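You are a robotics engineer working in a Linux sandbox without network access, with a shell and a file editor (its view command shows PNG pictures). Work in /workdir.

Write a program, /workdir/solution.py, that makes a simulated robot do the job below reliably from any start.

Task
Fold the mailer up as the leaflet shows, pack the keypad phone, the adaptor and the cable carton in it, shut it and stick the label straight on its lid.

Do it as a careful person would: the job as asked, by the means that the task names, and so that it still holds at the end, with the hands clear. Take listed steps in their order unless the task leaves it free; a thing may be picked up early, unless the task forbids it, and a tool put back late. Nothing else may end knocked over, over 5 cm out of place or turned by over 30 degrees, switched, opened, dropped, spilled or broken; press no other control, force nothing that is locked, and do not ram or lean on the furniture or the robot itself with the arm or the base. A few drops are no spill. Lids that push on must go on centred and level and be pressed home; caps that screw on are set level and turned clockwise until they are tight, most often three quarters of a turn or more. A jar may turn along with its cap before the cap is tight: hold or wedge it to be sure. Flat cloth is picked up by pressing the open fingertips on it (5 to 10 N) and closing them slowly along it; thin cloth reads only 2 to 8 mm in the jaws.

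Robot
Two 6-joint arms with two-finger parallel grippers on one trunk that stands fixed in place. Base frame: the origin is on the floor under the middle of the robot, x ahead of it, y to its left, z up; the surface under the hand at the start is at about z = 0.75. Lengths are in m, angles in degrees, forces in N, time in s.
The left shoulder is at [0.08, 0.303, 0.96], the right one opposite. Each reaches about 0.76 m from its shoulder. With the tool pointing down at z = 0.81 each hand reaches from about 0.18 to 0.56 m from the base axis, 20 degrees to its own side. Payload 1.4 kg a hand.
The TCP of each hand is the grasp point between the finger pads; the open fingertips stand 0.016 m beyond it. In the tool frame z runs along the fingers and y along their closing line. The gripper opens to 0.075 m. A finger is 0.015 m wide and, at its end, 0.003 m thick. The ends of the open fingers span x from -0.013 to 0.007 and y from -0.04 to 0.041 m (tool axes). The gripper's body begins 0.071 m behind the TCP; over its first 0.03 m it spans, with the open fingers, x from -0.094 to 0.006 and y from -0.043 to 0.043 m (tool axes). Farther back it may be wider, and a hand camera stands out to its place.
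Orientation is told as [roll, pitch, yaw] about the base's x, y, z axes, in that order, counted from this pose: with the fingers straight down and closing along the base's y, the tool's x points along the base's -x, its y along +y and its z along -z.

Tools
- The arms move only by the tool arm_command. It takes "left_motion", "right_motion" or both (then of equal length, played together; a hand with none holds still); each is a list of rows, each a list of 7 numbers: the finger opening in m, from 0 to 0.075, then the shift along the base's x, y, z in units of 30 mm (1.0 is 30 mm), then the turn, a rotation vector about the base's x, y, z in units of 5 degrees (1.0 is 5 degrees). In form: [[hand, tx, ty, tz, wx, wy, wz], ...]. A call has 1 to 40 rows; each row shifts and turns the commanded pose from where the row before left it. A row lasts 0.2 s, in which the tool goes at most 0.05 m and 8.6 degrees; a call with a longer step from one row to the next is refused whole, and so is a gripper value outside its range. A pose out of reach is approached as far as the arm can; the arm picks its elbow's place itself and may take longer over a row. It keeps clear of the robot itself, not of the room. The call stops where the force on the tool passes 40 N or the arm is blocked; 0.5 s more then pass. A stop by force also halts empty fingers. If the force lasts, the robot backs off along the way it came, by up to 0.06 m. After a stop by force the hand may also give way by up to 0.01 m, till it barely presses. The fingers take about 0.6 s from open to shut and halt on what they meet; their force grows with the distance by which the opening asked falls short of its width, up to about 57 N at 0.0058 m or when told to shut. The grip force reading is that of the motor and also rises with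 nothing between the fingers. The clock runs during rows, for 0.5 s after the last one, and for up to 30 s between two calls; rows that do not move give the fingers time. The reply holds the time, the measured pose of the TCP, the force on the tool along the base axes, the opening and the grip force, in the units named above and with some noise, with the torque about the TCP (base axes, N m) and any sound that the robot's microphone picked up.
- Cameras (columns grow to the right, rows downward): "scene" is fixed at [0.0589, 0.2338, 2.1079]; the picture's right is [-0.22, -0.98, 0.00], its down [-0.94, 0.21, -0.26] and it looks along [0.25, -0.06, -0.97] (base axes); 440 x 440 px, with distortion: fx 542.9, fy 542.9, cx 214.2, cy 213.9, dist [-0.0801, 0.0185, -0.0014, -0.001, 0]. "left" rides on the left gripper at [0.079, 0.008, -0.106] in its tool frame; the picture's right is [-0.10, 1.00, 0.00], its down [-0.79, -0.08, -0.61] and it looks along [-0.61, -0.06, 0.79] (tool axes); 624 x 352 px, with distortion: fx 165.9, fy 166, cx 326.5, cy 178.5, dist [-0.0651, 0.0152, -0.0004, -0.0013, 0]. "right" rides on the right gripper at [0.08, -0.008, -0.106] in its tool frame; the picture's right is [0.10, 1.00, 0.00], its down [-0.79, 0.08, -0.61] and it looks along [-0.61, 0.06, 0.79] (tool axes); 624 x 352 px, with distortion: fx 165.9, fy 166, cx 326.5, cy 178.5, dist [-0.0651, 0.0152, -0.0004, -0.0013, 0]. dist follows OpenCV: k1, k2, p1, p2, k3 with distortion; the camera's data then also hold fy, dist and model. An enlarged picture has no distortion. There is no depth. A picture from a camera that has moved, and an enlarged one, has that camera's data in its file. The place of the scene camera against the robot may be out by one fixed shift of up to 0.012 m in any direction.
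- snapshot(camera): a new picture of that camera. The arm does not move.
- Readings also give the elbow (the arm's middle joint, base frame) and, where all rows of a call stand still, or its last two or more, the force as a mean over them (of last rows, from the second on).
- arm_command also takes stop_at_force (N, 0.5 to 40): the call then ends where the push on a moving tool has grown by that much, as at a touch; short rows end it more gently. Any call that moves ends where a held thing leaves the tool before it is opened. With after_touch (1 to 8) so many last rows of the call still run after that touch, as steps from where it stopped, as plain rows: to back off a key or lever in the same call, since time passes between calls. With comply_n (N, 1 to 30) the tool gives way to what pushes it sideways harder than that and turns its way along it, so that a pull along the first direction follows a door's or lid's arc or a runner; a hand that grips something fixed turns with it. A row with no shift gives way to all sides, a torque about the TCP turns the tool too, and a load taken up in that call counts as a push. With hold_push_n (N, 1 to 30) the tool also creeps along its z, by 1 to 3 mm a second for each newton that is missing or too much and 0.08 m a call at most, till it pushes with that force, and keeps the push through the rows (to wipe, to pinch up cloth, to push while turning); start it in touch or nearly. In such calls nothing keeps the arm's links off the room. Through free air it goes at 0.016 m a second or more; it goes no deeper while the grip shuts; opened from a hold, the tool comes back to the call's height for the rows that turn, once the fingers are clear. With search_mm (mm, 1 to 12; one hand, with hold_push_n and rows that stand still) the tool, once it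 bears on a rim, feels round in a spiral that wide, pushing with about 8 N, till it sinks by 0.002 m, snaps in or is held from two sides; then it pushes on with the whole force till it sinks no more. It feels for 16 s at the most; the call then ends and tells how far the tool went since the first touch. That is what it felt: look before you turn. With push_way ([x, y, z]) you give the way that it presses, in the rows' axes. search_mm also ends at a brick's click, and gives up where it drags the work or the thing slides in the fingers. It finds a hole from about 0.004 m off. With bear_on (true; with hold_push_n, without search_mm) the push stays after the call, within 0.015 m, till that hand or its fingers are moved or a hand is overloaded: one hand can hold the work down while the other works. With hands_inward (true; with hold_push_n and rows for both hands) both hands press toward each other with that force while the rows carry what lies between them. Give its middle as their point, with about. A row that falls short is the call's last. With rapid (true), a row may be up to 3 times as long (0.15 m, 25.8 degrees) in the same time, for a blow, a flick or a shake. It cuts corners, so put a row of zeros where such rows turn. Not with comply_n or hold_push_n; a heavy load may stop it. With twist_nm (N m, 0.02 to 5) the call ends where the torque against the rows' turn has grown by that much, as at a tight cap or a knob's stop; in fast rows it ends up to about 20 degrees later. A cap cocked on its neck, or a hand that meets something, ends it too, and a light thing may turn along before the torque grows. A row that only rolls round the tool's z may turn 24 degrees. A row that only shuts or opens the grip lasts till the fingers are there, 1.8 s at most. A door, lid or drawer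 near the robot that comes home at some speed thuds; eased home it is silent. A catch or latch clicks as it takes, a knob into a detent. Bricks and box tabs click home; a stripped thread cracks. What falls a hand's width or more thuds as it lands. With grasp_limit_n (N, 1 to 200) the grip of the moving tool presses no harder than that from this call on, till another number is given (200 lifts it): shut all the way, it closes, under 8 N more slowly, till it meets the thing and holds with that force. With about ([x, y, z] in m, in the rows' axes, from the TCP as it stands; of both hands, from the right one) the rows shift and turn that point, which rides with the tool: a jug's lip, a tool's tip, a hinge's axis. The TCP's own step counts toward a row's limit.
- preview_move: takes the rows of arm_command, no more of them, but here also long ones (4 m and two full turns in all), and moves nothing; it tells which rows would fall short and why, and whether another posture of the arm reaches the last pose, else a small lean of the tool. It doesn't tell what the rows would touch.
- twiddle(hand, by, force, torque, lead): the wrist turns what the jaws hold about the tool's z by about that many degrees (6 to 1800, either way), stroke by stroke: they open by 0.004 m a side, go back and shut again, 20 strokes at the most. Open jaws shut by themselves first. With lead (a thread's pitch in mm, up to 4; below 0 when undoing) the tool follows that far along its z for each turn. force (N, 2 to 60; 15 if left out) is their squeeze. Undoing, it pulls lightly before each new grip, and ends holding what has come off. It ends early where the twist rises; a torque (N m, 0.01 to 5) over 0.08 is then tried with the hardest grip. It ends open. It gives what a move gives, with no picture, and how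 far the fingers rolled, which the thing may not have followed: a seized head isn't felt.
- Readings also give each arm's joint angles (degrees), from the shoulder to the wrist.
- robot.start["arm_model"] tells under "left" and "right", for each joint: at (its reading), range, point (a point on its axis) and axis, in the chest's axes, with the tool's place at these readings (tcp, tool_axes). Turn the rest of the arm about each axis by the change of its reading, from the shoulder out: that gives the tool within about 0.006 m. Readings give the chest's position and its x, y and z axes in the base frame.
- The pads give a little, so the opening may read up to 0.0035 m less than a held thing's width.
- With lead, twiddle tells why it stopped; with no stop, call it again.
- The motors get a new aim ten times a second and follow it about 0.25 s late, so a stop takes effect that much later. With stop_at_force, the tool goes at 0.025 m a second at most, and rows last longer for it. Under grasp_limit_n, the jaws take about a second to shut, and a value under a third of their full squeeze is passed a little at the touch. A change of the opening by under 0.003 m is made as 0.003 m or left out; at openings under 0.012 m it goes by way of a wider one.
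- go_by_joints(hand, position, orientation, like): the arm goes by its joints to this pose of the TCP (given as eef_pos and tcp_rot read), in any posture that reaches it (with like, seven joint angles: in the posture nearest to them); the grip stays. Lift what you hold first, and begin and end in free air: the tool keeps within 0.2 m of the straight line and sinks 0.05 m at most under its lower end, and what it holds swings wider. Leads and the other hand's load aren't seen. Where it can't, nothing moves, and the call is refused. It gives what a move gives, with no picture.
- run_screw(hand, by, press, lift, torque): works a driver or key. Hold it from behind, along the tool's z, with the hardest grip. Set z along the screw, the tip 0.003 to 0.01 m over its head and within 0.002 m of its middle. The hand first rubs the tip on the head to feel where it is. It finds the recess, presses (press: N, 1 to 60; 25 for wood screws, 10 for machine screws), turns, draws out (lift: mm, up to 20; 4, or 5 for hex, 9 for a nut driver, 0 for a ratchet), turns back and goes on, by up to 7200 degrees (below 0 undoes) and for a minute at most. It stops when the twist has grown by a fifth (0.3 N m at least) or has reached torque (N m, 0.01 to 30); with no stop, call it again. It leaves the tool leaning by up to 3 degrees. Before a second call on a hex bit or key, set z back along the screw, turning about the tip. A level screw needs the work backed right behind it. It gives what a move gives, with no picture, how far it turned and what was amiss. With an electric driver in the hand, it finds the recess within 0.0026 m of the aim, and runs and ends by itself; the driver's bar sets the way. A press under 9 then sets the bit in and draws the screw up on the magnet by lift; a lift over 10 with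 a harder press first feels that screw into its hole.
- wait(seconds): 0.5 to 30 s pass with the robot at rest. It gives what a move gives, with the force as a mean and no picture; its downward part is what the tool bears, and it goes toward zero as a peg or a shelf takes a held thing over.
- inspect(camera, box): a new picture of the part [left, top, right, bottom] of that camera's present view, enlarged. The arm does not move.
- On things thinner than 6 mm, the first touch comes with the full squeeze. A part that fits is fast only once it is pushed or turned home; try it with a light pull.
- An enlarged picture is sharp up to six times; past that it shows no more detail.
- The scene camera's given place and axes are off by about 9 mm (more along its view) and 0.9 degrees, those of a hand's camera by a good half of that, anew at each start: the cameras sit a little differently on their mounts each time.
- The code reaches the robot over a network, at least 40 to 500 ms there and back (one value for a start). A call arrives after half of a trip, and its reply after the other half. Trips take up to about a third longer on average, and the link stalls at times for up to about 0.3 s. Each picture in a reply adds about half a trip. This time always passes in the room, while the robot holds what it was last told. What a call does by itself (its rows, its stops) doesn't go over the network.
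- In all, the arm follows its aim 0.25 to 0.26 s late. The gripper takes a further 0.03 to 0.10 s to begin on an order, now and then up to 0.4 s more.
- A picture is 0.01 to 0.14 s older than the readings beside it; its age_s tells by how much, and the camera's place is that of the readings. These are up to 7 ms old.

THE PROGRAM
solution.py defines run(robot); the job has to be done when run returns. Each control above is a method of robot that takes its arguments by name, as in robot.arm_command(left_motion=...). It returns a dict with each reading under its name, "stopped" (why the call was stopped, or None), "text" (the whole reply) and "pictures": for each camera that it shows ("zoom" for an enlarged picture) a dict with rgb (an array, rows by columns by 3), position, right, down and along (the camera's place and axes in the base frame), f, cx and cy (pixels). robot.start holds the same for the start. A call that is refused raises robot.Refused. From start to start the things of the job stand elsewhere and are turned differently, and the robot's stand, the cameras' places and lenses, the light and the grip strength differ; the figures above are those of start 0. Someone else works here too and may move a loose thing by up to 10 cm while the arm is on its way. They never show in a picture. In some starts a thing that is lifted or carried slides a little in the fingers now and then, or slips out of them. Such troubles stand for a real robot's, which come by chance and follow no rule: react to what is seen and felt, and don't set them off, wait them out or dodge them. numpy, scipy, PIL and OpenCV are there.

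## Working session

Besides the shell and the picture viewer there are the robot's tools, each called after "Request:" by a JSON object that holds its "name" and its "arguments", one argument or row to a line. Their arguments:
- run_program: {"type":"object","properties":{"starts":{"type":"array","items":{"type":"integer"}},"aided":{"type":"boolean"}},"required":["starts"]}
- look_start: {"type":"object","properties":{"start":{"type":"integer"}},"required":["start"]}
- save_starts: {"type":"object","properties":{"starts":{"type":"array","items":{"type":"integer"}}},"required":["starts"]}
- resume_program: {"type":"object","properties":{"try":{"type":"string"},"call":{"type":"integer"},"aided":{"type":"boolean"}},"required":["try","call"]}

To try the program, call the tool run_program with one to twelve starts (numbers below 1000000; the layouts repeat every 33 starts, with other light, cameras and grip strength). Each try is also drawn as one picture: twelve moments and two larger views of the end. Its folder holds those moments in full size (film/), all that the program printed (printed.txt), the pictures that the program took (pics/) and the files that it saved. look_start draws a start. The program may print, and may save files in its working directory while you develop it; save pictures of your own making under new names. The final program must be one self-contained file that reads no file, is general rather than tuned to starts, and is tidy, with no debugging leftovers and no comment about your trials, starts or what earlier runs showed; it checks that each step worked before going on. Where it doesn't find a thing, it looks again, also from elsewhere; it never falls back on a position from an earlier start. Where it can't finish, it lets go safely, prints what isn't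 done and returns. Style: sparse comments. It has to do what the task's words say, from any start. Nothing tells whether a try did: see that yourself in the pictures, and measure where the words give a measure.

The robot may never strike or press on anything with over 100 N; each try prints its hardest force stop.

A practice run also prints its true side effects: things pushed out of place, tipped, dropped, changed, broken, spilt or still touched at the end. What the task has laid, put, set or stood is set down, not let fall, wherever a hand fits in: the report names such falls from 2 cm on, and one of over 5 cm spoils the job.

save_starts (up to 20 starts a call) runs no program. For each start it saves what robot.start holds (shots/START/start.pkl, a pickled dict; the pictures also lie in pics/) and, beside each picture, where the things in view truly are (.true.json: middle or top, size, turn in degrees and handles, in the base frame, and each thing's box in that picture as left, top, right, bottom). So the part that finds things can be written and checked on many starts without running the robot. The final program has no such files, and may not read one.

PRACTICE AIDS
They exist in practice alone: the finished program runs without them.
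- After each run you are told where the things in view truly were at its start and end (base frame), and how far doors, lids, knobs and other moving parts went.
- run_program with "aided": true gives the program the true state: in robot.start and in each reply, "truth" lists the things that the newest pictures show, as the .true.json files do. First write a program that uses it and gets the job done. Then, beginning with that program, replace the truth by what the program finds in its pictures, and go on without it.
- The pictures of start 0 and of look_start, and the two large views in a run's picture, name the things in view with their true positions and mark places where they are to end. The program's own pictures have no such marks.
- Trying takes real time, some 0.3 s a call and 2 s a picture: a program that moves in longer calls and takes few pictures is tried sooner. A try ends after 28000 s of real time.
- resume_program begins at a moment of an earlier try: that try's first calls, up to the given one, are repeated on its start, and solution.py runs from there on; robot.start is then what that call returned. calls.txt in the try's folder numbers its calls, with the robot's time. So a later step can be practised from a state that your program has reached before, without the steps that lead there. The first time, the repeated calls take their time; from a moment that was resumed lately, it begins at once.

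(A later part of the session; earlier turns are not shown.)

```bash
cd /workdir && cat src/d_job.py src/e_fold.py
```

```text
PARK = {"left": (0.23, 0.55, 0.98), "right": (0.25, -0.48, 0.98)}


def lean(hand, pitch=0.0, roll=0.0, yaw=0.0, swing=0.0):
    """A tool turned by yaw towards the other hand, its top leant out to its own side and to the robot,
    and the whole then swung round from that side towards the robot."""
    return rz(SIDE[hand] * swing) @ ry(-pitch) @ rx(-SIDE[hand] * roll) @ rz(-SIDE[hand] * yaw)


class Job:
    def __init__(self, robot):
        self.rig = Rig(robot)
        self.arm = self.rig.arm
        self.eyes = Eyes(self.rig)
        self.mailer = Mailer(Frame(0.4, 0, 0))
        self.things = things_to_pack()
        self.label = self.room = self.plan = None

    @property
    def frame(self):
        return self.mailer.frame

    def pose(self, *arguments, **named):
        return self.mailer.frame.pose(*arguments, **named)

    def park(self, *hands):
        spots = {h: Pose(vec(*PARK[h]), rz(SIDE[h] * 30) @ DOWN, OPEN) for h in hands}
        self.rig.move(0.04, 7.5, **spots)

    def find_blank(self):
        for centre, radius in ((0.45, 0.45), (0.5, 0.36), (0.45, 0.55)):
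            view = self.eyes.overview(vec(centre, 0, BENCH), radius)
            score, mailer = search_blank(view)
            x, _, share = fit_outline(lambda x: ([view], mailer.varied(x)), vec(0.02, 0.02, 0.1), (6, 4, 3))
            if score > 0.6 and share > 0.4:
                self.mailer = mailer.varied(x)
                return
        raise Trouble("the flat mailer is not to be seen")

    def measure(self, *names):
        """The mailer with its place and these folds measured anew, and the share of its outline that fits."""
        view, mailer = self.eyes.overview(self.frame.out((0.02, 0, 0.03)), 0.27), self.mailer
        x, covariance, share = fit_outline(lambda x: ([view], mailer.varied(x, names)),
                                           vec(0.02, 0.02, 0.1, *[0.2] * len(names)), (16, 12, 8, 5, 3, 3))
        return mailer.varied(x, names), share

    def track(self, *names):
        self.mailer, share = self.measure(*names)
        return share

    def calibrate(self, frame, places):
        shots, tips = [self.eyes.take("scene", self.eyes.scene_box(self.frame.out((0.07, 0, 0)), 0.29))], []
        for hand in HANDS:
            close = []
            for u, v, z, *turn in places:
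                self.rig.move(0.04, 7.5, **{hand: frame.pose((u, SIDE[hand] * v, z), lean(hand, *turn), OPEN)})
                shots.append(self.eyes.take(hand))
                if turn[0] > 20:
                    close.append(self.eyes.take(hand, (256, 110, 396, 210)))
            px = self.eyes.finger_tips(close) if close else None
            if px is not None:
                tips.append((close[0], px))
            self.rig.nudge(hand, (0, 0, 0.06), 0.04)
            self.park(hand)
        self.mailer, misfit = self.eyes.calibrate(shots, tips, self.mailer)
        return misfit

    def touch(self, p, turn, force=(0, 0, 0)):
        """The pose of the shut fingers whose lowest corner is at the height of p."""
        R = turn @ DOWN
        return self.pose(vec(*p) + (0, 0, 0.0055 * abs(R[2, 0]) + 0.003 * abs(R[2, 1])), turn, 0, push=force)

    def drag_spots(self, hand, frames):
        """The places on the blank that this hand can follow through the frames, each with its track and pose."""
        for spot in DRAG_SPOTS:
            track = np.array([f.out(spot) for f in frames])
            if (SIDE[hand] * track[:, 1]).min() < -0.07 or track[:, 0].min() < max(0.29, self.room.edge + 0.02):
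                continue
            for pitch in (5, 16, 27):
                first = self.touch(spot, rz(-self.frame.yaw) @ lean(hand, pitch, 22, 45))
                poses = [first.shifted(p - track[0]) for p in track]
                if (self.arm[hand].reaches(*(p.shifted(0.03 * first.R[:, 2] + 0.03 * UP) for p in poses))
                        and min(self.room.clearance(hand_cloud(0) @ p.R.T + p.p) for p in poses) > 0.008):
                    yield track, poses, pitch
                    break

    def drag(self, frames):
        """Presses two fingertips, far apart, on the flat blank and slides it through the frames."""
        frames = [self.frame] + frames
        pairs = [(np.linalg.norm(a[0][0] - b[0][0]) - 0.002 * (a[2] + b[2]), a[1], b[1])
                 for a, b in itertools.product(*(list(self.drag_spots(h, frames)) for h in HANDS))
                 if (a[0] - b[0])[:, 1].min() > 0.11]
        if not pairs:
            return False
        paths, ways = {}, dict(zip(HANDS, max(pairs, key=lambda pair: pair[0])[1:]))
        for hand, way in ways.items():
            paths[hand] = [way[0].shifted(0.01 * UP), way[0], way[0].pushing(-6 * UP)]
            for a, b in zip(way, way[1:]):
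                push = 3.2 * (b.p - a.p) / max(0.004, np.linalg.norm(b.p - a.p)) - 6 * UP
                paths[hand] += [a.pushing(push), b.pushing(push)]
        self.rig.move(0.04, 7.5, **{h: way[0].shifted(0.08 * UP) for h, way in ways.items()})
        moved = self.rig.move(0.012, **paths)
        for _ in range(2):
            if moved and max(np.linalg.norm(self.arm[h].lag[:2]) for h in HANDS) > 0.004:
                for hand in HANDS:
                    self.arm[hand].lean_in(2, (1, 1, 0))
                moved = self.rig.move(0.012, **{h: self.arm[h].aim for h in HANDS})
        for hand in HANDS:
            self.rig.relax(hand)
        ends = {h: ways[h][-1].shifted((self.arm[h].actual.p - ways[h][-1].p) * (1, 1, 0)) for h in HANDS}
        self.rig.move(0.015, **{h: [end.pushing(-6 * UP), end, end.shifted(0.015 * UP)] for h, end in ends.items()})
        self.rig.move(0.04, **{h: end.shifted(0.1 * UP) for h, end in ends.items()})
        self.park(*HANDS)
        return True


DRAG_SPOTS = [(u, s * v, Mailer.CARD) for u, v in ((0, 0.2), (0, 0.13), (0, 0.06), (-0.085, 0.115), (-0.09, 0.05), (0.085, 0.115),
                                                   (0.09, 0.04), (0.18, 0.11), (0.17, 0.04), (0.245, 0.04)) for s in (1, -1)]
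ROUGH = ((-0.02, 0.06, 0.12, 10, 10, 30), (0.0, 0.12, 0.12, 0, 25, 90))
FINE = ((0.0, 0.22, 0.09, 0, 10, 90), (0.08, 0.15, 0.09, 25, 30, 70), (-0.02, 0.12, 0.09, 0, 40, 90),
        (-0.11, 0.02, 0.07, 5, 10, 80), (-0.04, -0.03, 0.09, 30, 20, 40), (-0.07, 0.15, 0.06, -5, -10, 0),
        (0.0, 0.08, 0.08, 30, 0, -20), (-0.02, 0.02, 0.04, 15, 0, 0))


FRONT_CREASE, BACK_CREASE = vec(-0.054, 0, 0.0015), vec(0.054, 0, 0.0015)


class Folder(Job):
    def finger(self, p, turn, w=0.0, side=(1, 0, 0), push=(0, 0, 0)):
        """The pose that puts the end of the pad on that side at p."""
        y = np.sign((turn @ DOWN)[:, 1] @ vec(*side)) * w / 2
        return self.pose(p, turn, w, (0, y, TIP), push)

    def hold(self, hand, u, v, turn, force=20, over=0.07):
        on, arm = self.touch((u, v, Mailer.CARD), turn), self.arm[hand]
        self.rig.move(0.04, 7.5, **{hand: on.shifted(over * UP)})
        self.rig.move(0.015, **{hand: [on.shifted(0.006 * UP), on, on.pushing(-0.6 * force * UP)]})
        self.rig.move(0.015, **{hand: on.shifted(-arm.lag * UP).pushing(-force * UP)})

    def let_go(self, hand, way=0.09 * UP):
        aim = self.arm[hand].aim
        free = Pose(aim.p, aim.R, aim.w)
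        self.rig.relax(hand)
        self.rig.move(0.025, **{hand: [free, free.shifted(0.1 * way), free.shifted(way)]})

    def squeeze(self, hand):
        return self.rig.reply[hand + "_grasp_force"]

    def pinches(self, hand):
        return self.arm[hand].reading.w > 0.001

    def pry_front(self, u=-0.043):
        """With one finger on the floor and one at the edge, cracks the front crease; says whether the edge came along."""
        def span(angle=0, w=OPEN, far=0, near=0, z=0):
            gap = min(OPEN, w + 0.003)
            pose = self.finger((u, 0.06, Mailer.CARD + z), lean("left", 2.5 - angle, 0, 90), gap, push=(far / 8, 0, -far))
            return pose.pushing(-near * UP, (0, -gap / 2, TIP)).opened(w)

        move, held = self.rig.move, False
        move(0.04, 7.5, left=span(z=0.04))
        self.rig.follow("left", [span(z=0.008)], 0.015, 0)
        move(0.01, left=[span(far=3, near=2), span(far=15, near=4)])
        for w in OPEN - 0.0032 * np.arange(1, 5):
            move(1, rest=1, left=span(0, w, 17, 4))
            if self.squeeze("left") > 7:
                break
        for angles in ((8, 16, 22), (28, 34)):
            move(1, 8.4, left=[span(angle, w, 19, -4) for angle in angles])
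            if self.squeeze("left") < 1.5:
                break
            held = True
        self.rig.relax("left")
        move(0.01, left=[span(angles[-1], w), span(angles[-1], w, z=0.006), span(25, z=0.02), span(10, z=0.07)])
        return held

    def on_front(self, hand, angle, w=0.0, reach=0.036, floor=0, v=0.055, roll=18):
        """Fingers astride the front wall, which stands at this angle on a floor raised about the back crease."""
        flat = self.pose(FRONT_CREASE + (-reach, SIDE[hand] * v, 0), lean(hand, 90, roll, 90), w)
        return self.frame.swung(self.frame.swung(flat, FRONT_CREASE, ry(angle)), BACK_CREASE, ry(floor))

    def under_front(self, u, z):
        return self.finger((u, -0.055, z), lean("right", 34, 18, 90), 0.028, (-1, 0, 0))

    def crack_back(self):
        move, follow = self.rig.move, self.rig.follow
        move(0.04, 7.5, right=self.under_front(-0.128, 0.05))
        self.hold("left", 0.088, 0.07, lean("left", -3, 42, 90))
        follow("right", [self.under_front(-0.128, 0.012)], most=0)
        move(0.005, right=[self.under_front(-0.126, 0.0065), self.under_front(-0.105, 0.0065)])
        follow("right", [self.on_front("right", 45, 0.028, reach) for reach in (0.048, 0.036)], 0.006, 2)
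        move(0.008, rest=3, right=self.on_front("right", 45))
        self.rig.relax("right")
        if not self.pinches("right"):
            self.release("right")
            self.let_go("left")
            self.park("right")
            return False
        follow("right", [self.on_front("right", 45 - 0.55 * f, floor=f) for f in (12, 25, 40, 55, 70)], within=0.004)
        self.rig.relax("right")
        move(0.012, right=[self.on_front("right", 45 - 0.55 * f, floor=f) for f in (55, 40, 25)])
        self.let_go("left", vec(0, 0.06, 0.09))
        move(0.01, right=[self.on_front("right", 45, floor=12)] + [self.on_front("right", a) for a in (45, 65, 85, 108)])
        move(0.01, right=[self.on_front("right", a) for a in (85, 68, 52)])
        return True

    def on_lid(self, angle, w=0.03, v=0.072, behind=0.0015, reach=0.122):
        """Fingers astride the left wing, or shut, with the end of the lower one behind the lid."""
        along, back = vec(cos(angle), 0, sin(angle)), vec(sin(angle), 0, -cos(angle))
        roll = np.interp(angle, (25, 50, 100, 150), (60, 72, 72, 45))
        axis = lean("left", 0, roll, 0, np.interp(angle, (40, 80), (10 + 150 * max(0, self.frame.o[1]), 6)))[:, 2]
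        y = unit(cross(axis, ry(max(0, angle - 90)) @ along if w else ry(min(0, angle - 75)) @ back))
        turn = np.column_stack([cross(y, axis), y, axis])
        p = BACK_CREASE + (0, v, 0) + reach * along + behind * back
        return self.finger(p, turn, w, back) if w else self.pose(p, turn, 0, (0.006, 0, TIP))

    def raise_back(self):
        move, follow = self.rig.move, self.rig.follow
        outside = self.on_lid(21, 0.05, 0.148, 0.012)
        move(0.04, 7.5, left=outside.shifted(0.07 * UP))
        move(0.012, left=[outside, self.on_lid(21, 0.05, 0.115, 0.024), self.on_lid(28, 0.045, 0.09, 0.025)])
        move(0.008, rest=1, right=self.on_front("right", 52, 0.03))
        away = self.on_front("right", 52, 0.03, 0.09)
        move(0.03, right=[away, away.shifted(0.06 * UP)])
        self.hold("right", -0.03, -0.06, lean("right", 24, 33, 90), 14, 0.11)
        move(0.012, left=self.on_lid(32, 0.045, 0.075, 0.015))
        follow("left", [self.on_lid(a, 0.045) for a in (46, 62, 78, 95, 112)], 0.015, within=0.008)
        self.rig.relax("left")
        move(0.02, left=[self.on_lid(a, 0.045) for a in (95, 78, 62, 48)] + [self.on_lid(46, 0.045, 0.15, 0.008)])
        move(0.04, 7.5, left=self.on_lid(44, 0, 0.155, 0.008))
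        self.let_go("right", 0.11 * UP)
        self.hold("right", 0, -0.175, lean("right", 5, 20, 0), 19, 0.11)
        move(0.015, left=[self.on_lid(44, 0, 0.1, 0.022), self.on_lid(60, 0, 0.072, 0.012)])
        sweep = ((78, 0.072, 0.122, 0), (96, 0.06, 0.122, 0), (114, 0.045, 0.122, 1), (130, 0.03, 0.115, 2), (142, 0.03, 0.098, 4),
                 (150, 0.03, 0.088, 7), (153, 0.03, 0.084, 13))
        follow("left", [self.on_lid(a, 0, v, reach=r).pushing(-f * UP) for a, v, r, f in sweep], 0.015, 4, 0.03)
        self.rig.relax("left")
        move(0.02, left=[self.on_lid(a, 0, v, reach=r) for a, v, r in ((148, 0.03, 0.085), (135, 0.04, 0.09), (120, 0.05, 0.1), (100, 0.06, 0.11), (80, 0.07, 0.12))])
        self.let_go("left", self.frame.R @ vec(0, 0.09, 0.02))
        self.let_go("right", 0.12 * UP)
        self.mailer.folds |= {"front": 50, "back": 82}

    def grip(self, hand, angle, w=0.0, reach=0.034):
        return self.on_front(hand, angle, w, reach, v=0.04, roll=32)

    def take_front(self, hand):
        """Pinches the front wall and stands it up, pressing the mailer on the bench."""
        angle, move = self.mailer.folds["front"], self.rig.move
        above = self.grip(hand, angle, 0.034, 0.085)
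        move(0.04, 7.5, **{hand: above.shifted(0.05 * UP)})
        self.rig.follow(hand, [above], 0.02, 0)
        move(0.01, **{hand: self.grip(hand, angle, 0.034)})
        move(0.008, rest=3, **{hand: self.grip(hand, angle)})
        self.stand_front(hand, 84)

    def stand_front(self, hand, angle, force=12):
        self.rig.move(0.01, **{hand: self.grip(hand, angle).pushing(-force * UP)})
        self.mailer.folds["front"] = angle

    def on_panel(self, name, folds, flat, turn):
        """The shut fingers at a point given on the flat blank, carried along with this panel by these folds."""
        R, t = Mailer(self.frame, self.mailer.folds | folds).placements()[name]
        return self.pose(self.frame.into(R @ vec(*flat) + t), turn, 0)

    def fold_ear(self, hand, wall, loose=False):
        name, s = f"{hand} {wall} ear", 1 if wall == "back" else -1

        def at(fold, out=0.041, behind=0.004):
            turn = lean(hand, np.interp(fold, (45, 110), (46, 33)), 22, 90) if wall == "back" else lean(hand, 12, 25, -55)
            give = np.interp(fold, (95, 170), (0, 20 * loose))
            return self.on_panel(name, {name: fold, wall: self.mailer.folds[wall] - give}, (s * 0.088, SIDE[hand] * (0.0922 + out), -behind), turn)

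        first = at(-5, 0.07, 0.018)
        self.rig.move(0.04, 7.5, **{hand: first.shifted(self.frame.R @ vec(-0.02, SIDE[hand] * 0.03, 0.09))})
        self.rig.move(0.015, **{hand: [first, at(-5, 0.043, 0.017)]})
        self.rig.follow(hand, [at(a) for a in (25, 50, 75, 100, 125, 150, 172)], within=0.005)
        self.rig.relax(hand)
        self.rig.move(0.015, **{hand: [at(a) for a in (145, 120, 95, 70)] + [at(65, 0.07, 0.01)]})
        self.rig.move(0.04, **{hand: self.arm[hand].aim.shifted(self.frame.R @ vec(-0.01, SIDE[hand] * 0.02, 0.08))})
        self.mailer.folds[name] = 86

    def stand_back(self, hand="left"):
        move, rest = self.rig.move, self.mailer.folds["back"] - 6
        outside = self.on_lid(rest, 0, 0.16, 0.01)
        move(0.04, 7.5, left=outside.shifted(0.04 * UP))
        move(0.02, left=[outside, self.on_lid(rest, 0, 0.09, 0.02)] + [self.on_lid(a, 0, 0.072) for a in (rest + 12, 85, 96)])
        move(0.02, left=[self.on_lid(78, 0, 0.072, 0.01), self.on_lid(76, 0, 0.165, 0.01)])
        self.mailer.folds["back"] = 82

    def on_side(self, hand, outer, over=0, w=0.0, roll=0, reach=0.04, behind=0.004):
        """The leading fingertip on the inner wall, which is rolled so far over the outer wall."""
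        folds = {f"{hand} outer": outer, f"{hand} top": over / 2, f"{hand} inner": over / 2}
        R, t = Mailer(self.frame, folds).placements()[f"{hand} inner"]
        p = self.frame.into(R @ vec(0, SIDE[hand] * (0.1656 + reach), -behind) + t)
        return self.finger(p, lean(hand, 32, roll), w, (0, -SIDE[hand], 0))

    def raise_side(self, hand):
        move, holder, s = self.rig.move, OTHER[hand], SIDE[hand]
        aim = self.arm[holder].aim
        level = Pose(aim.p, aim.R, aim.w)
        tipped = self.frame.swung(level, (0, -s * 0.11, 0), rx(s * 10))
        outside = self.on_side(hand, 14, roll=45, reach=0.085)
        move(0.04, 7.5, **{hand: outside.shifted(0.07 * UP)})
        move(0.01, **{holder: [level, tipped]})
        move(0.015, **{hand: [outside, self.on_side(hand, 16, roll=48, reach=0.048), self.on_side(hand, 26, roll=55, reach=0.044)]})
        move(0.01, **{holder: [level, level.pushing(-12 * UP)]})
        self.rig.follow(hand, [self.on_side(hand, a, roll=r) for a, r in ((42, 55), (58, 50), (74, 40), (90, 25))], within=0.005)

    def on_wall(self, hand, w=0.0, z=0.015, v=0.0923, push=(0, 0, 0)):
        return self.pose((0.004, SIDE[hand] * v, z), lean(hand, 32), w, push=vec(*push) * (1, SIDE[hand], 1))

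    def roll_side(self, hand):
        move = self.rig.move
        path = [self.on_side(hand, 92, a, w, roll) for a, w, roll in
                ((22, 0, 15), (45, 0.02, 8), (68, 0.045, 4), (90, 0.058, 0), (112, 0.058, 0), (135, 0.058, 0))]
        self.rig.follow(hand, path, most=8, within=0.005)
        move(0.008, **{hand: [self.on_wall(hand, 0.058, 0.03, 0.088, (0, 2, -1)), self.on_wall(hand, 0.056, 0.018, push=(0, 2, -1))]})
        self.rig.relax(hand)
        move(1, rest=3, **{hand: self.on_wall(hand, z=0.018, push=-3 * UP)})
        move(1, rest=4, options={"grasp_limit_n": 8}, **{hand: self.on_wall(hand, z=0.018, push=-6 * UP)})
        move(0.005, rest=4, **{hand: self.on_wall(hand, z=0.014, push=-17 * UP)})
        move(0.005, rest=2, options={"grasp_limit_n": 200}, **{hand: self.on_wall(hand, z=0.012, push=-12 * UP)})
        self.mailer.folds |= {f"{hand} outer": 90, f"{hand} top": 81, f"{hand} inner": 99, f"{hand} front ear": 90, f"{hand} back ear": 90}

    def carry(self, hand, frame):
        """Moves the mailer, held by this hand, to another place."""
        aim, old = self.arm[hand].aim, self.frame
        if old.near(frame, 0.008, 3):
            return
        here = Pose(aim.p, aim.R, aim.w)
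        there = Pose(frame.out(old.into(aim.p)), frame.R @ old.R.T @ aim.R, aim.w)
        self.rig.move(0.015, **{hand: [here, here.shifted(0.008 * UP), there.shifted(0.008 * UP)]})
        self.rig.follow(hand, [there.shifted(0.006 * UP)], most=1)
        self.rig.relax(hand)
        self.rig.move(0.015, **{hand: [there, there.pushing(-12 * UP)]})
        self.mailer.frame = frame
        self.track()

    def on_ears(self, hand, u=0.006, z=0.012, w=0.0, push=(0, 0, 0)):
        return self.pose((u, SIDE[hand] * 0.0922, z), lean(hand, 32), w, push=push)

    def clamp_ears(self, hand):
        """Takes both ears of one side in one light pinch, slides it down till the walls stand, and grips."""
        move = self.rig.move
        move(0.04, 7.5, **{hand: self.on_ears(hand, -0.02, 0.1, 0.036)})
        self.rig.follow(hand, [self.on_ears(hand, 0.0, 0.072, 0.036)], 0.02, 0)
        move(0.012, **{hand: self.on_ears(hand, 0.014, 0.022, 0.036)})
        move(1, rest=6, options={"grasp_limit_n": 6}, **{hand: self.on_ears(hand, 0.014, 0.022)})
        slide = 0.0
        for _ in range(7):
            seen = self.mailer.folds["back"] = self.measure("back")[0].folds["back"]
            if seen > 86.3 or slide > 13:
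                break
            slide += np.clip(0.8 * (87.5 - seen), 1, 4)
            move(0.0015, **{hand: self.on_ears(hand, 0.014 - 0.001 * slide, 0.022 - 0.0013 * slide, push=(-1, 0, -2))})
        move(0.003, rest=3, options={"grasp_limit_n": 200}, **{hand: self.arm[hand].aim})
        move(0.003, **{hand: self.on_ears(hand, 0.014 - 0.001 * slide, 0.022 - 0.0013 * slide, push=-12 * UP)})
        self.mailer.folds |= {"front": 86, "back": 86}

    def take_ears(self, hand):
        move = self.rig.move
        move(0.04, 7.5, **{hand: self.on_ears(hand, -0.02, 0.1, 0.036)})
        self.rig.follow(hand, [self.on_ears(hand, 0.0, 0.072, 0.036)], 0.02, 0)
        move(0.012, **{hand: self.on_ears(hand, w=0.036)})
        move(0.01, rest=3, **{hand: self.on_ears(hand)})
        move(0.01, **{hand: self.on_ears(hand, push=-12 * UP)})

    def release(self, hand, w=0.03):
        aim = self.arm[hand].aim
        self.rig.move(0.01, **{hand: Pose(aim.p, aim.R, aim.w)})
        self.rig.move(0.01, rest=1, **{hand: Pose(aim.p, aim.R, w)})
        self.let_go(hand, -0.09 * aim.R[:, 2] + 0.02 * UP)
```

```bash
cd /workdir && cat src/f_shut.py src/g_pack.py src/h_label.py
```

```text
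class Shutter(Folder):
    def hold_front(self, hand):
        def at(z, w):
            return self.on_front(hand, 90, w, z, v=0.045, roll=48)

        self.rig.move(0.04, 7.5, **{hand: at(0.13, 0.026)})
        self.rig.follow(hand, [at(0.076, 0.026)], 0.02, 0)
        self.rig.move(0.012, **{hand: at(0.044, 0.026)})
        self.rig.move(0.012, rest=3, **{hand: at(0.044, 0)})
        self.rig.move(0.012, **{hand: at(0.044, 0).pushing(-17 * UP)})

    def on_tuck(self, fold, twist=0, w=0.022, v=0.068):
        """Fingers astride the tuck from the right; they bear on it when twisted by some 25 degrees."""
        R, t = Mailer(self.frame, self.mailer.folds | {"tuck": fold}).placements()["tuck"]
        p = self.frame.into(R @ vec(0.2505, -v, Mailer.CARD / 2 + twist / 10000) + t)
        return self.pose(p, lean("right", 0, 70, fold - 90 + twist), w, (0, 0, 0.004))

    def fold_tuck(self):
        move = self.rig.move
        move(0.04, 7.5, right=self.on_tuck(0, 15, 0.05, 0.14).shifted(0.02 * UP))
        self.rig.follow("right", [self.on_tuck(0, 15, 0.05, 0.105)], 0.02, 0)
        move(0.015, right=[self.on_tuck(0, 15, 0.04), self.on_tuck(0, 25)])
        self.rig.follow("right", [self.on_tuck(a, 32) for a in (20, 42, 64, 85, 105, 122)], most=2, within=0.005)
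        self.rig.relax("right")
        move(0.015, right=[self.on_tuck(a, 15) for a in (100, 80)] + [self.on_tuck(64, 0, 0.03)])
        move(0.03, right=self.on_tuck(64, 0, 0.03, 0.15).shifted(0.02 * UP))
        self.mailer.folds["tuck"] = 64

    def on_wing(self, hand, fold, out=0.038, behind=0.004, push=0.0, give=0.0):
        turn = lean(hand, 0, np.interp(fold, (60, 170), (55, 63)), 15, np.interp(fold, (20, 70, 140, 170), (22, 10, 45, 55)))
        pose = self.on_panel(f"{hand} wing", {f"{hand} wing": fold}, (0.168, SIDE[hand] * (0.0845 + out), -behind), turn)
        return pose.shifted(-give * self.frame.R[:, 0]).pushing(self.frame.R @ vec(-cos(fold), -SIDE[hand] * sin(fold), 0) * push)

    def fold_wing(self, hand):
        move = self.rig.move
        move(0.04, 7.5, **{hand: self.on_wing(hand, 0, 0.085, 0.02).shifted(0.03 * UP)})
        move(0.02, **{hand: self.on_wing(hand, 0, 0.04, 0.03)})
        sweep = ((15, 3, 0.014), (38, 3, 0.019), (65, 2, 0.015), (95, 1.5, 0.006), (125, 1.5, 0), (152, 1.5, 0), (175, 2, 0), (186, 3, 0))
        self.rig.follow(hand, [self.on_wing(hand, a, push=f, give=g) for a, f, g in sweep], most=4, within=0.012, gate=0.012)
        self.rig.relax(hand)
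        move(0.015, **{hand: [self.on_wing(hand, a) for a in (150, 125, 100, 75)] + [self.on_wing(hand, 70, behind=0.05)]})
        self.mailer.folds[f"{hand} wing"] = 92

    def on_corner(self, slope, tuck, w=0.043, reach=0.037, push=0.0):
        """The front fingertip on the tuck, the other towards the lid, which slopes up so much from its crease."""
        R, t = self.mailer.placements()["back"]
        hinge = self.frame.into(R @ vec(0.117, 0.01, Mailer.CARD / 2) + t)
        down_lid, flap = ry(slope)[:, 0], ry(slope + 180 - tuck)
        p = hinge - 0.1045 * down_lid + flap @ vec(reach, 0, -0.0015)
        return self.finger(p, lean("left", max(12, 55 - slope), 0, 90), w, (-1, 0, 0), push * down_lid)

    def shut_lid(self):
        move, rest = self.rig.move, self.mailer.folds["tuck"]
        slope = 180 - self.mailer.folds["back"] - self.mailer.folds["lid"]
        first = self.on_corner(slope, rest)
        move(0.04, 7.5, left=first.shifted(0.045 * UP))
        self.rig.follow("left", [first.shifted(0.008 * UP)], 0.02, 0)
        way = ((86, 72, 1), (78, 88, 2), (68, 102, 3), (57, 112, 3), (46, 116, 3), (36, 116, 2), (27, 116, 2), (20, 114, 2))
        self.rig.follow("left", [self.on_corner(a, b, push=f) for a, b, f in way], most=3, within=0.004)

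    def on_top(self, slope, pitch, w, push):
        """The rear fingertip on the lid."""
        R, t = self.mailer.placements()["back"]
        hinge = self.frame.into(R @ vec(0.117, 0.01, Mailer.CARD / 2) + t)
        p = hinge + ry(slope) @ vec(-0.068, 0, 0.0015)
        return self.finger(p, lean("left", pitch, 0, 90), w, (1, 0, 0), -push * ry(slope)[:, 2])

    def press_lid(self):
        way = ((19, 22, 0.047, 5), (15, 8, 0.056, 5), (8, 2, 0.056, 6), (0, 2, 0.056, 8))
        self.rig.relax("left")
        for pose in way:
            self.rig.move(0.006, left=self.on_top(*pose))
        self.rig.move(0.01, rest=2, left=self.on_top(-1, 2, 0.056, 16))
        self.let_go("left")


SHOULDER = vec(0.06, 0.3)
# where each thing goes in the tray: u, v, the height of what it lies on, and the heading of the hand
BERTHS = {"keypad phone": (0.002, 0, 0.003, -90), "adaptor": (0.007, -0.031, 0.02, 0), "cable carton": (0.007, 0.031, 0.02, 0)}


def turned(frame, turn, along=0.0):
    return Frame(*frame.out((along, 0, 0))[:2], frame.yaw + turn)


class Packer(Shutter):
    def spot(self, thing, view, centre, radius):
        score, rough = thing.search(view, centre, radius)
        fine, frame = thing.refine(view, rough)
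        return frame if max(score, fine) > 0.78 else None

    def locate(self, thing):
        """Looks for the thing where it was, then over the whole bench."""
        near = [(thing.frame.o, 0.16)] if thing.frame else []
        for centre, radius in near + [(vec(0.48, 0.28, BENCH), 0.3), (vec(0.48, -0.1, BENCH), 0.35)]:
            frame = self.spot(thing, self.eyes.overview(centre, radius), centre, radius)
            if frame:
                thing.frame = frame
                return
        raise Trouble(f"the {thing.name} is not to be seen")

    def astride(self, frame, tilt, w, z=0.0):
        return frame.pose((0, 0, z + 0.005), ry(-tilt), w)

    def room_for(self, pose, thing):
        """How near the hand comes to anything but this thing."""
        P = hand_cloud(pose.w) @ pose.R.T + pose.p
        walls = rim(self.mailer, pose.p)[0]
        gaps = [self.room.clearance(P), cKDTree(np.r_[walls[walls[:, 2] > BENCH + 0.012], np.zeros((1, 3))]).query(P)[0].min() - 0.004]
        for other in self.things:
            if other is not thing:
                u0, u1, v0, v1 = other.box()
                u, v, z = other.frame.into(P).T
                gaps.append(np.max([u0 - u, u - u1, v0 - v, v - v1, z - other.height], 0).min())
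        return min(gaps)

    def can_reach(self, *poses):
        clear = all(min(p.point(0.096, 0, -0.12)[0] - 0.175, p.point(-0.02, 0, -0.06)[0] - 0.22) > 0 for p in poses)
        return clear and self.arm["left"].reaches(*poses)

    def grasp_cost(self, thing, frame, tilt):
        """How awkward it is to take or set down the thing with the hand heading along this frame."""
        pose = self.astride(frame, tilt, min(OPEN, thing.width + 0.024))
        gap = self.room_for(pose, thing)
        if gap < 0.001 or not self.can_reach(pose.shifted(0.075 * UP), pose.shifted(0.004 * pose.R[:, 2])):
            return np.inf
        return (max(0.012 - gap, 0) / 0.005) ** 2 + ((tilt - 30) / 14) ** 2

    def grasps(self, thing, frame, tilts=(-10, 0, 10, 20, 27, 33, 39, 44)):
        found = [(self.grasp_cost(thing, turned(frame, turn), tilt), turn, tilt) for turn in (0, 180) for tilt in tilts]
        return sorted(g for g in found if g[0] < np.inf)

    def packing_grasps(self, thing, frame):
        return self.grasps(thing, frame, (27, 33, 39, 44) if BERTHS[thing.name][3] == 0 else (5, 15, 27, 33, 39, 44))

    def swing(self, frames, tilt, w, z):
        """Poses from over one frame to over the next, with the wrist turned the way that it can go."""
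        way = []
        for a, b in zip(frames, frames[1:]):
            bearings = [np.degrees(np.arctan2(*(f.o[:2] - SHOULDER)[::-1])) for f in (a, b)]
            yaws = [bearing + wrap(f.yaw - bearing) for f, bearing in zip((a, b), bearings)]
            way += [self.astride(Frame(*(a.o + s * (b.o - a.o))[:2], np.interp(s, (0, 1), yaws)), tilt, w, z) for s in (0, 0.5, 1)]
        return way

    def holds(self, thing):
        return -0.008 < self.arm["left"].reading.w - thing.width < 0.005

    def pick(self, thing, turn, tilt):
        """Takes the thing, unless the hand's camera shows that it is not where it was."""
        move, arm, w = self.rig.move, self.arm["left"], min(OPEN, thing.width + 0.024)
        frame = turned(thing.frame, turn)
        move(0.04, 7.5, left=self.swing([Frame(*PARK["left"][:2], 30), frame], tilt, w, 0.13)[1:])
        move(0.02, left=self.astride(frame, tilt, w, 0.065))
        seen = self.spot(thing, self.eyes.look("left"), frame.o, 0.09)
        if seen is None or np.linalg.norm(seen.o - frame.o) > 0.022 or abs(wrap(seen.yaw - frame.yaw, 180)) > 14:
            return False
        self.rig.follow("left", [self.astride(frame, tilt, w, 0.03)], 0.015, 1)
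        move(0.01, left=self.astride(frame, tilt, w))
        self.rig.relax("left")
        if arm.lag[2] > -0.009:
            move(1, rest=5, options={"grasp_limit_n": 24}, left=self.astride(frame, tilt, 0))
        if self.holds(thing):
            move(0.02, left=self.astride(frame, tilt, 0, 0.07))
            return self.holds(thing)
        move(1, rest=2, left=self.astride(frame, tilt, w, 0.002))
        return False

    def set_down(self, thing, frames, tilt, high, low):
        move = self.rig.move
        move(0.03, 7.5, left=self.swing(frames, tilt, 0, high))
        if not self.holds(thing):
            return False
        self.rig.follow("left", [self.astride(frames[-1], tilt, 0, high - 0.015)], 0.015, 1)
        move(0.012, left=self.astride(frames[-1], tilt, 0, low - 0.003))
        self.rig.relax("left")
        held = self.holds(thing)
        move(1, rest=2, left=self.astride(frames[-1], tilt, thing.width + 0.009, low - 0.001))
        move(0.015, left=self.astride(frames[-1], tilt, thing.width + 0.009, high))
        return held

    def withdraw(self):
        self.rig.move(0.03, options={"grasp_limit_n": 200}, left=self.arm["left"].aim.shifted(0.04 * UP))
        self.park("left")

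    def shift(self, thing, needed):
        """Moves the thing to a free place from which it can be packed."""
        others = [t for t in self.things if t is not thing]
        grasps = self.grasps(thing, thing.frame)
        if not grasps:
            return self.draw(thing)
        plans = []
        for cost, place in self.room.spots(thing, needed, others):
            if plans and cost > min(plans)[0]:
                break
            if self.packing_grasps(thing, place):
                plans += [(cost + (c + self.grasp_cost(thing, place, tilt)) / 3, turn, tilt, *place.o[:2], place.yaw) for c, turn, tilt in grasps[:3]]
                plans = [p for p in plans if p[0] < np.inf]
        if not plans:
            raise Trouble(f"there is no free place for the {thing.name}")
        _, turn, tilt, *place = min(plans)
        done = self.pick(thing, turn, tilt) and self.set_down(thing, [turned(thing.frame, turn), Frame(*place)], tilt, 0.06, 0)
        if done:
            thing.frame = turned(Frame(*place), turn)
        self.withdraw()
        return done

    def draw(self, thing):
        """Slides the thing under a fingertip to where it can be taken."""
        start, near = thing.frame, np.minimum(self.room.low, self.room.around(*(t for t in self.things if t is not thing)))
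        shifts = np.moveaxis(np.mgrid[-0.16:0.161:0.02, -0.16:0.161:0.02], 0, 2).reshape(-1, 2)
        lengths = np.linalg.norm(shifts, axis=1)
        cost = 10 * lengths + sum(self.room.crowding(near, np.c_[start.o[:2] + s * shifts, np.full(len(shifts), start.yaw)], [thing.box()], 0.012)
                                  for s in (0.25, 0.5, 0.75, 1))
        for k in cost.argsort()[:120]:
            ends = [Frame(*(start.o[:2] + s * shifts[k]), start.yaw) for s in (1, 0.8)]
            if lengths[k] < 0.03 or not all(self.grasps(thing, end, (20, 33, 39)) for end in ends):
                continue
            for pitch, yaw in ((30, 0), (42, 0), (15, 0), (0, 0), (42, 90), (52, 90), (60, 90), (0, 90)):
                turn = rz(np.degrees(np.arctan2(*(start.o[:2] - SHOULDER)[::-1])) - start.yaw) @ lean("left", pitch, 0, yaw)
                first = start.pose((0, 0, thing.height + 0.002), turn, 0)
                last, pull = first.shifted(ends[0].o - start.o), 2.5 * unit(ends[0].o - start.o)
                if self.can_reach(first.shifted(0.05 * UP), first.shifted(0.01 * first.R[:, 2]), last) and min(self.room_for(p, thing) for p in (first, last)) > 0.003:
                    self.rig.move(0.04, 7.5, left=[first.shifted(0.12 * UP - 0.06 * first.R[:, 2]), first.shifted(0.05 * UP)])
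                    self.rig.follow("left", [first.shifted(0.012 * UP)], 0.015, 1)
                    self.rig.move(0.01, left=[first, first.pushing(-4 * UP), first.pushing(pull - 4 * UP), last.pushing(pull - 4 * UP), last.pushing(-3 * UP)])
                    self.let_go("left", 0.06 * UP)
                    self.withdraw()
                    thing.frame = ends[0]
                    return False
        raise Trouble(f"the {thing.name} is out of reach")

    def in_tray(self, thing):
        return (abs(self.frame.into(thing.frame.o)[:2]) < (0.05, 0.085)).all()

    def pack(self, thing):
        u, v, z, heading = BERTHS[thing.name]
        for _ in range(7):
            self.locate(thing)
            if self.in_tray(thing):
                break
            grasps = self.packing_grasps(thing, thing.frame)
            if not grasps:
                self.shift(thing, self.room.needed({"pack": self.frame.place}, []))
                continue
            _, turn, tilt = grasps[0]
            berth = turned(Frame(*self.frame.out((u, v, 0))[:2], self.frame.yaw + heading), 0, -cos(turn) * thing.pins / 2)
            beside = Frame(*self.frame.out((u - 0.01, 0.2, 0))[:2], berth.yaw / 2)
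            done = self.pick(thing, turn, tilt) and self.set_down(thing, [turned(thing.frame, turn), beside, berth], tilt, 0.09, z)
            if abs(self.frame.into(self.arm["left"].aim.p)[1]) < 0.12:
                self.rig.move(0.03, 7.5, left=self.astride(beside, tilt, OPEN, 0.11))
            self.withdraw()
            if done:
                break
        else:
            raise Trouble(f"the {thing.name} could not be packed")
        self.things.remove(thing)


LID = 0.0665


class Labeller(Packer):
    def on_label(self, frame, z, w=0.0, back=0.0, left=0.0, tip=0.0, pitch=58):
        """The right fingers on the near right corner of a label that lies at this height."""
        p = (0.014 - LABEL[0] / 2 - back, 0.007 - LABEL[1] / 2 + left, z)
        return frame.pose(p, rx(-tip) @ lean("right", pitch, 38, -90), w)

    def find_label(self):
        for centre, radius in ((vec(0.5, -0.27, BENCH), 0.28), (vec(0.5, 0, BENCH), 0.5)):
            view = self.eyes.overview(centre, radius)
            score, rough = search_label(view, centre, radius)
            if score > 0.7:
                self.label = fit_label(view, rough, FEEDER_HEIGHT, vec(0.01, 0.01, 1e-4, 1e-4, 1e-4, 0.1), (8, 4, 3))[0]
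                return
        raise Trouble("the label is not to be seen")

    def pinch_label(self):
        """Takes the label by its corner, where it stands out from the feeder; gives the height at which it did."""
        move, follow, label = self.rig.move, self.rig.follow, self.label
        move(0.04, 7.5, right=self.on_label(label, FEEDER_HEIGHT + 0.07, 0.03, 0.05, -0.01))
        move(0.02, right=self.on_label(label, FEEDER_HEIGHT + 0.045, 0.03, 0.035, -0.01))
        label, z, share = fit_label(self.eyes.look("right", (236, 60, 436, 220)), label, FEEDER_HEIGHT,
                                    vec(0.015, 0.015, 0.015, 0.03, 0.03, 0.08), (40, 24, 12, 6, 3))
        if share < 0.7:
            return None
        self.label = label
        follow("right", [self.on_label(label, z + 0.008, 0.03, 0.03, -0.01)], 0.02, 0)
        follow("right", [self.on_label(label, z + 0.002, 0.028)], 0.01, 1)
        move(0.005, rest=3, right=self.on_label(label, z + 0.002))
        self.rig.relax("right")
        return z

    def peel_label(self, z):
        way = ((0.01, 0, 0, 0), (0.022, -0.003, 0.003, 5), (0.036, -0.006, 0.008, 10), (0.05, -0.008, 0.014, 14),
               (0.065, -0.01, 0.02, 14), (0.08, -0.01, 0.026, 10), (0.1, 0, 0.03, 0))
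        for up, back, left, tip in way:
            moved = self.rig.move(0.008, right=self.on_label(self.label, z + up, 0, back, left, tip))
            if not moved or np.linalg.norm(self.arm["right"].lag) > 0.025:
                return False
        return True

    def lay_label(self, place):
        move = self.rig.move
        move(0.03, right=[self.on_label(place, 0.16), self.on_label(place, LID + 0.052, 0, -0.008, 0, -8)])
        way = ((0.04, -0.01, -8), (0.03, -0.009, -7), (0.02, -0.005, -4), (0.01, -0.0015, 0))
        move(0.006, right=[self.on_label(place, LID + z, 0, back, 0, tip) for z, back, tip in way])
        self.rig.follow("right", [self.on_label(place, LID + 0.004)], 0.006, 0)

    def on_patch(self, place, u, v, over=0.0, force=0.0):
        """The left fingertip on the label."""
        return place.pose((u, v, LID + over), lean("left", 8, 22, 90), 0, (0.006, 0, TIP), -force * UP)

    def dab(self, place, spots):
        path = []
        for u, v in spots:
            above, on = self.on_patch(place, u, v, 0.007), self.on_patch(place, u, v, force=5)
            path += [above, on, on, above]
        return self.rig.move(0.02, left=path)

    def press_label(self, held, place):
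        move = self.rig.move
        move(0.04, 7.5, left=self.on_patch(place, 0.013, 0.036, 0.08))
        self.rig.follow("left", [self.on_patch(place, 0.013, 0.036, 0.008)], 0.02, 0)
        self.dab(place, [(0.013, 0.036), (0, 0.018), (0.013, 0)])
        move(0.01, left=[self.on_patch(place, 0, 0, 0.007), self.on_patch(place, 0, 0, force=8)])
        move(0.006, rest=1, right=self.on_label(held, LID + 0.014, 0.016, -0.006))
        move(0.006, right=[self.on_label(held, LID + 0.014, 0.016, back, left) for back, left in ((0.004, -0.006), (0.012, -0.014), (0.025, -0.03))])
        move(0.03, right=self.on_label(held, LID + 0.06, 0.016, 0.04, -0.06))
        self.park("right")
        for v in range(2, -3, -1):
            self.dab(place, [(0.0128 * u * (-1) ** v, 0.018 * v) for u in range(-2, 3)])
        self.let_go("left")
        self.park("left")
```

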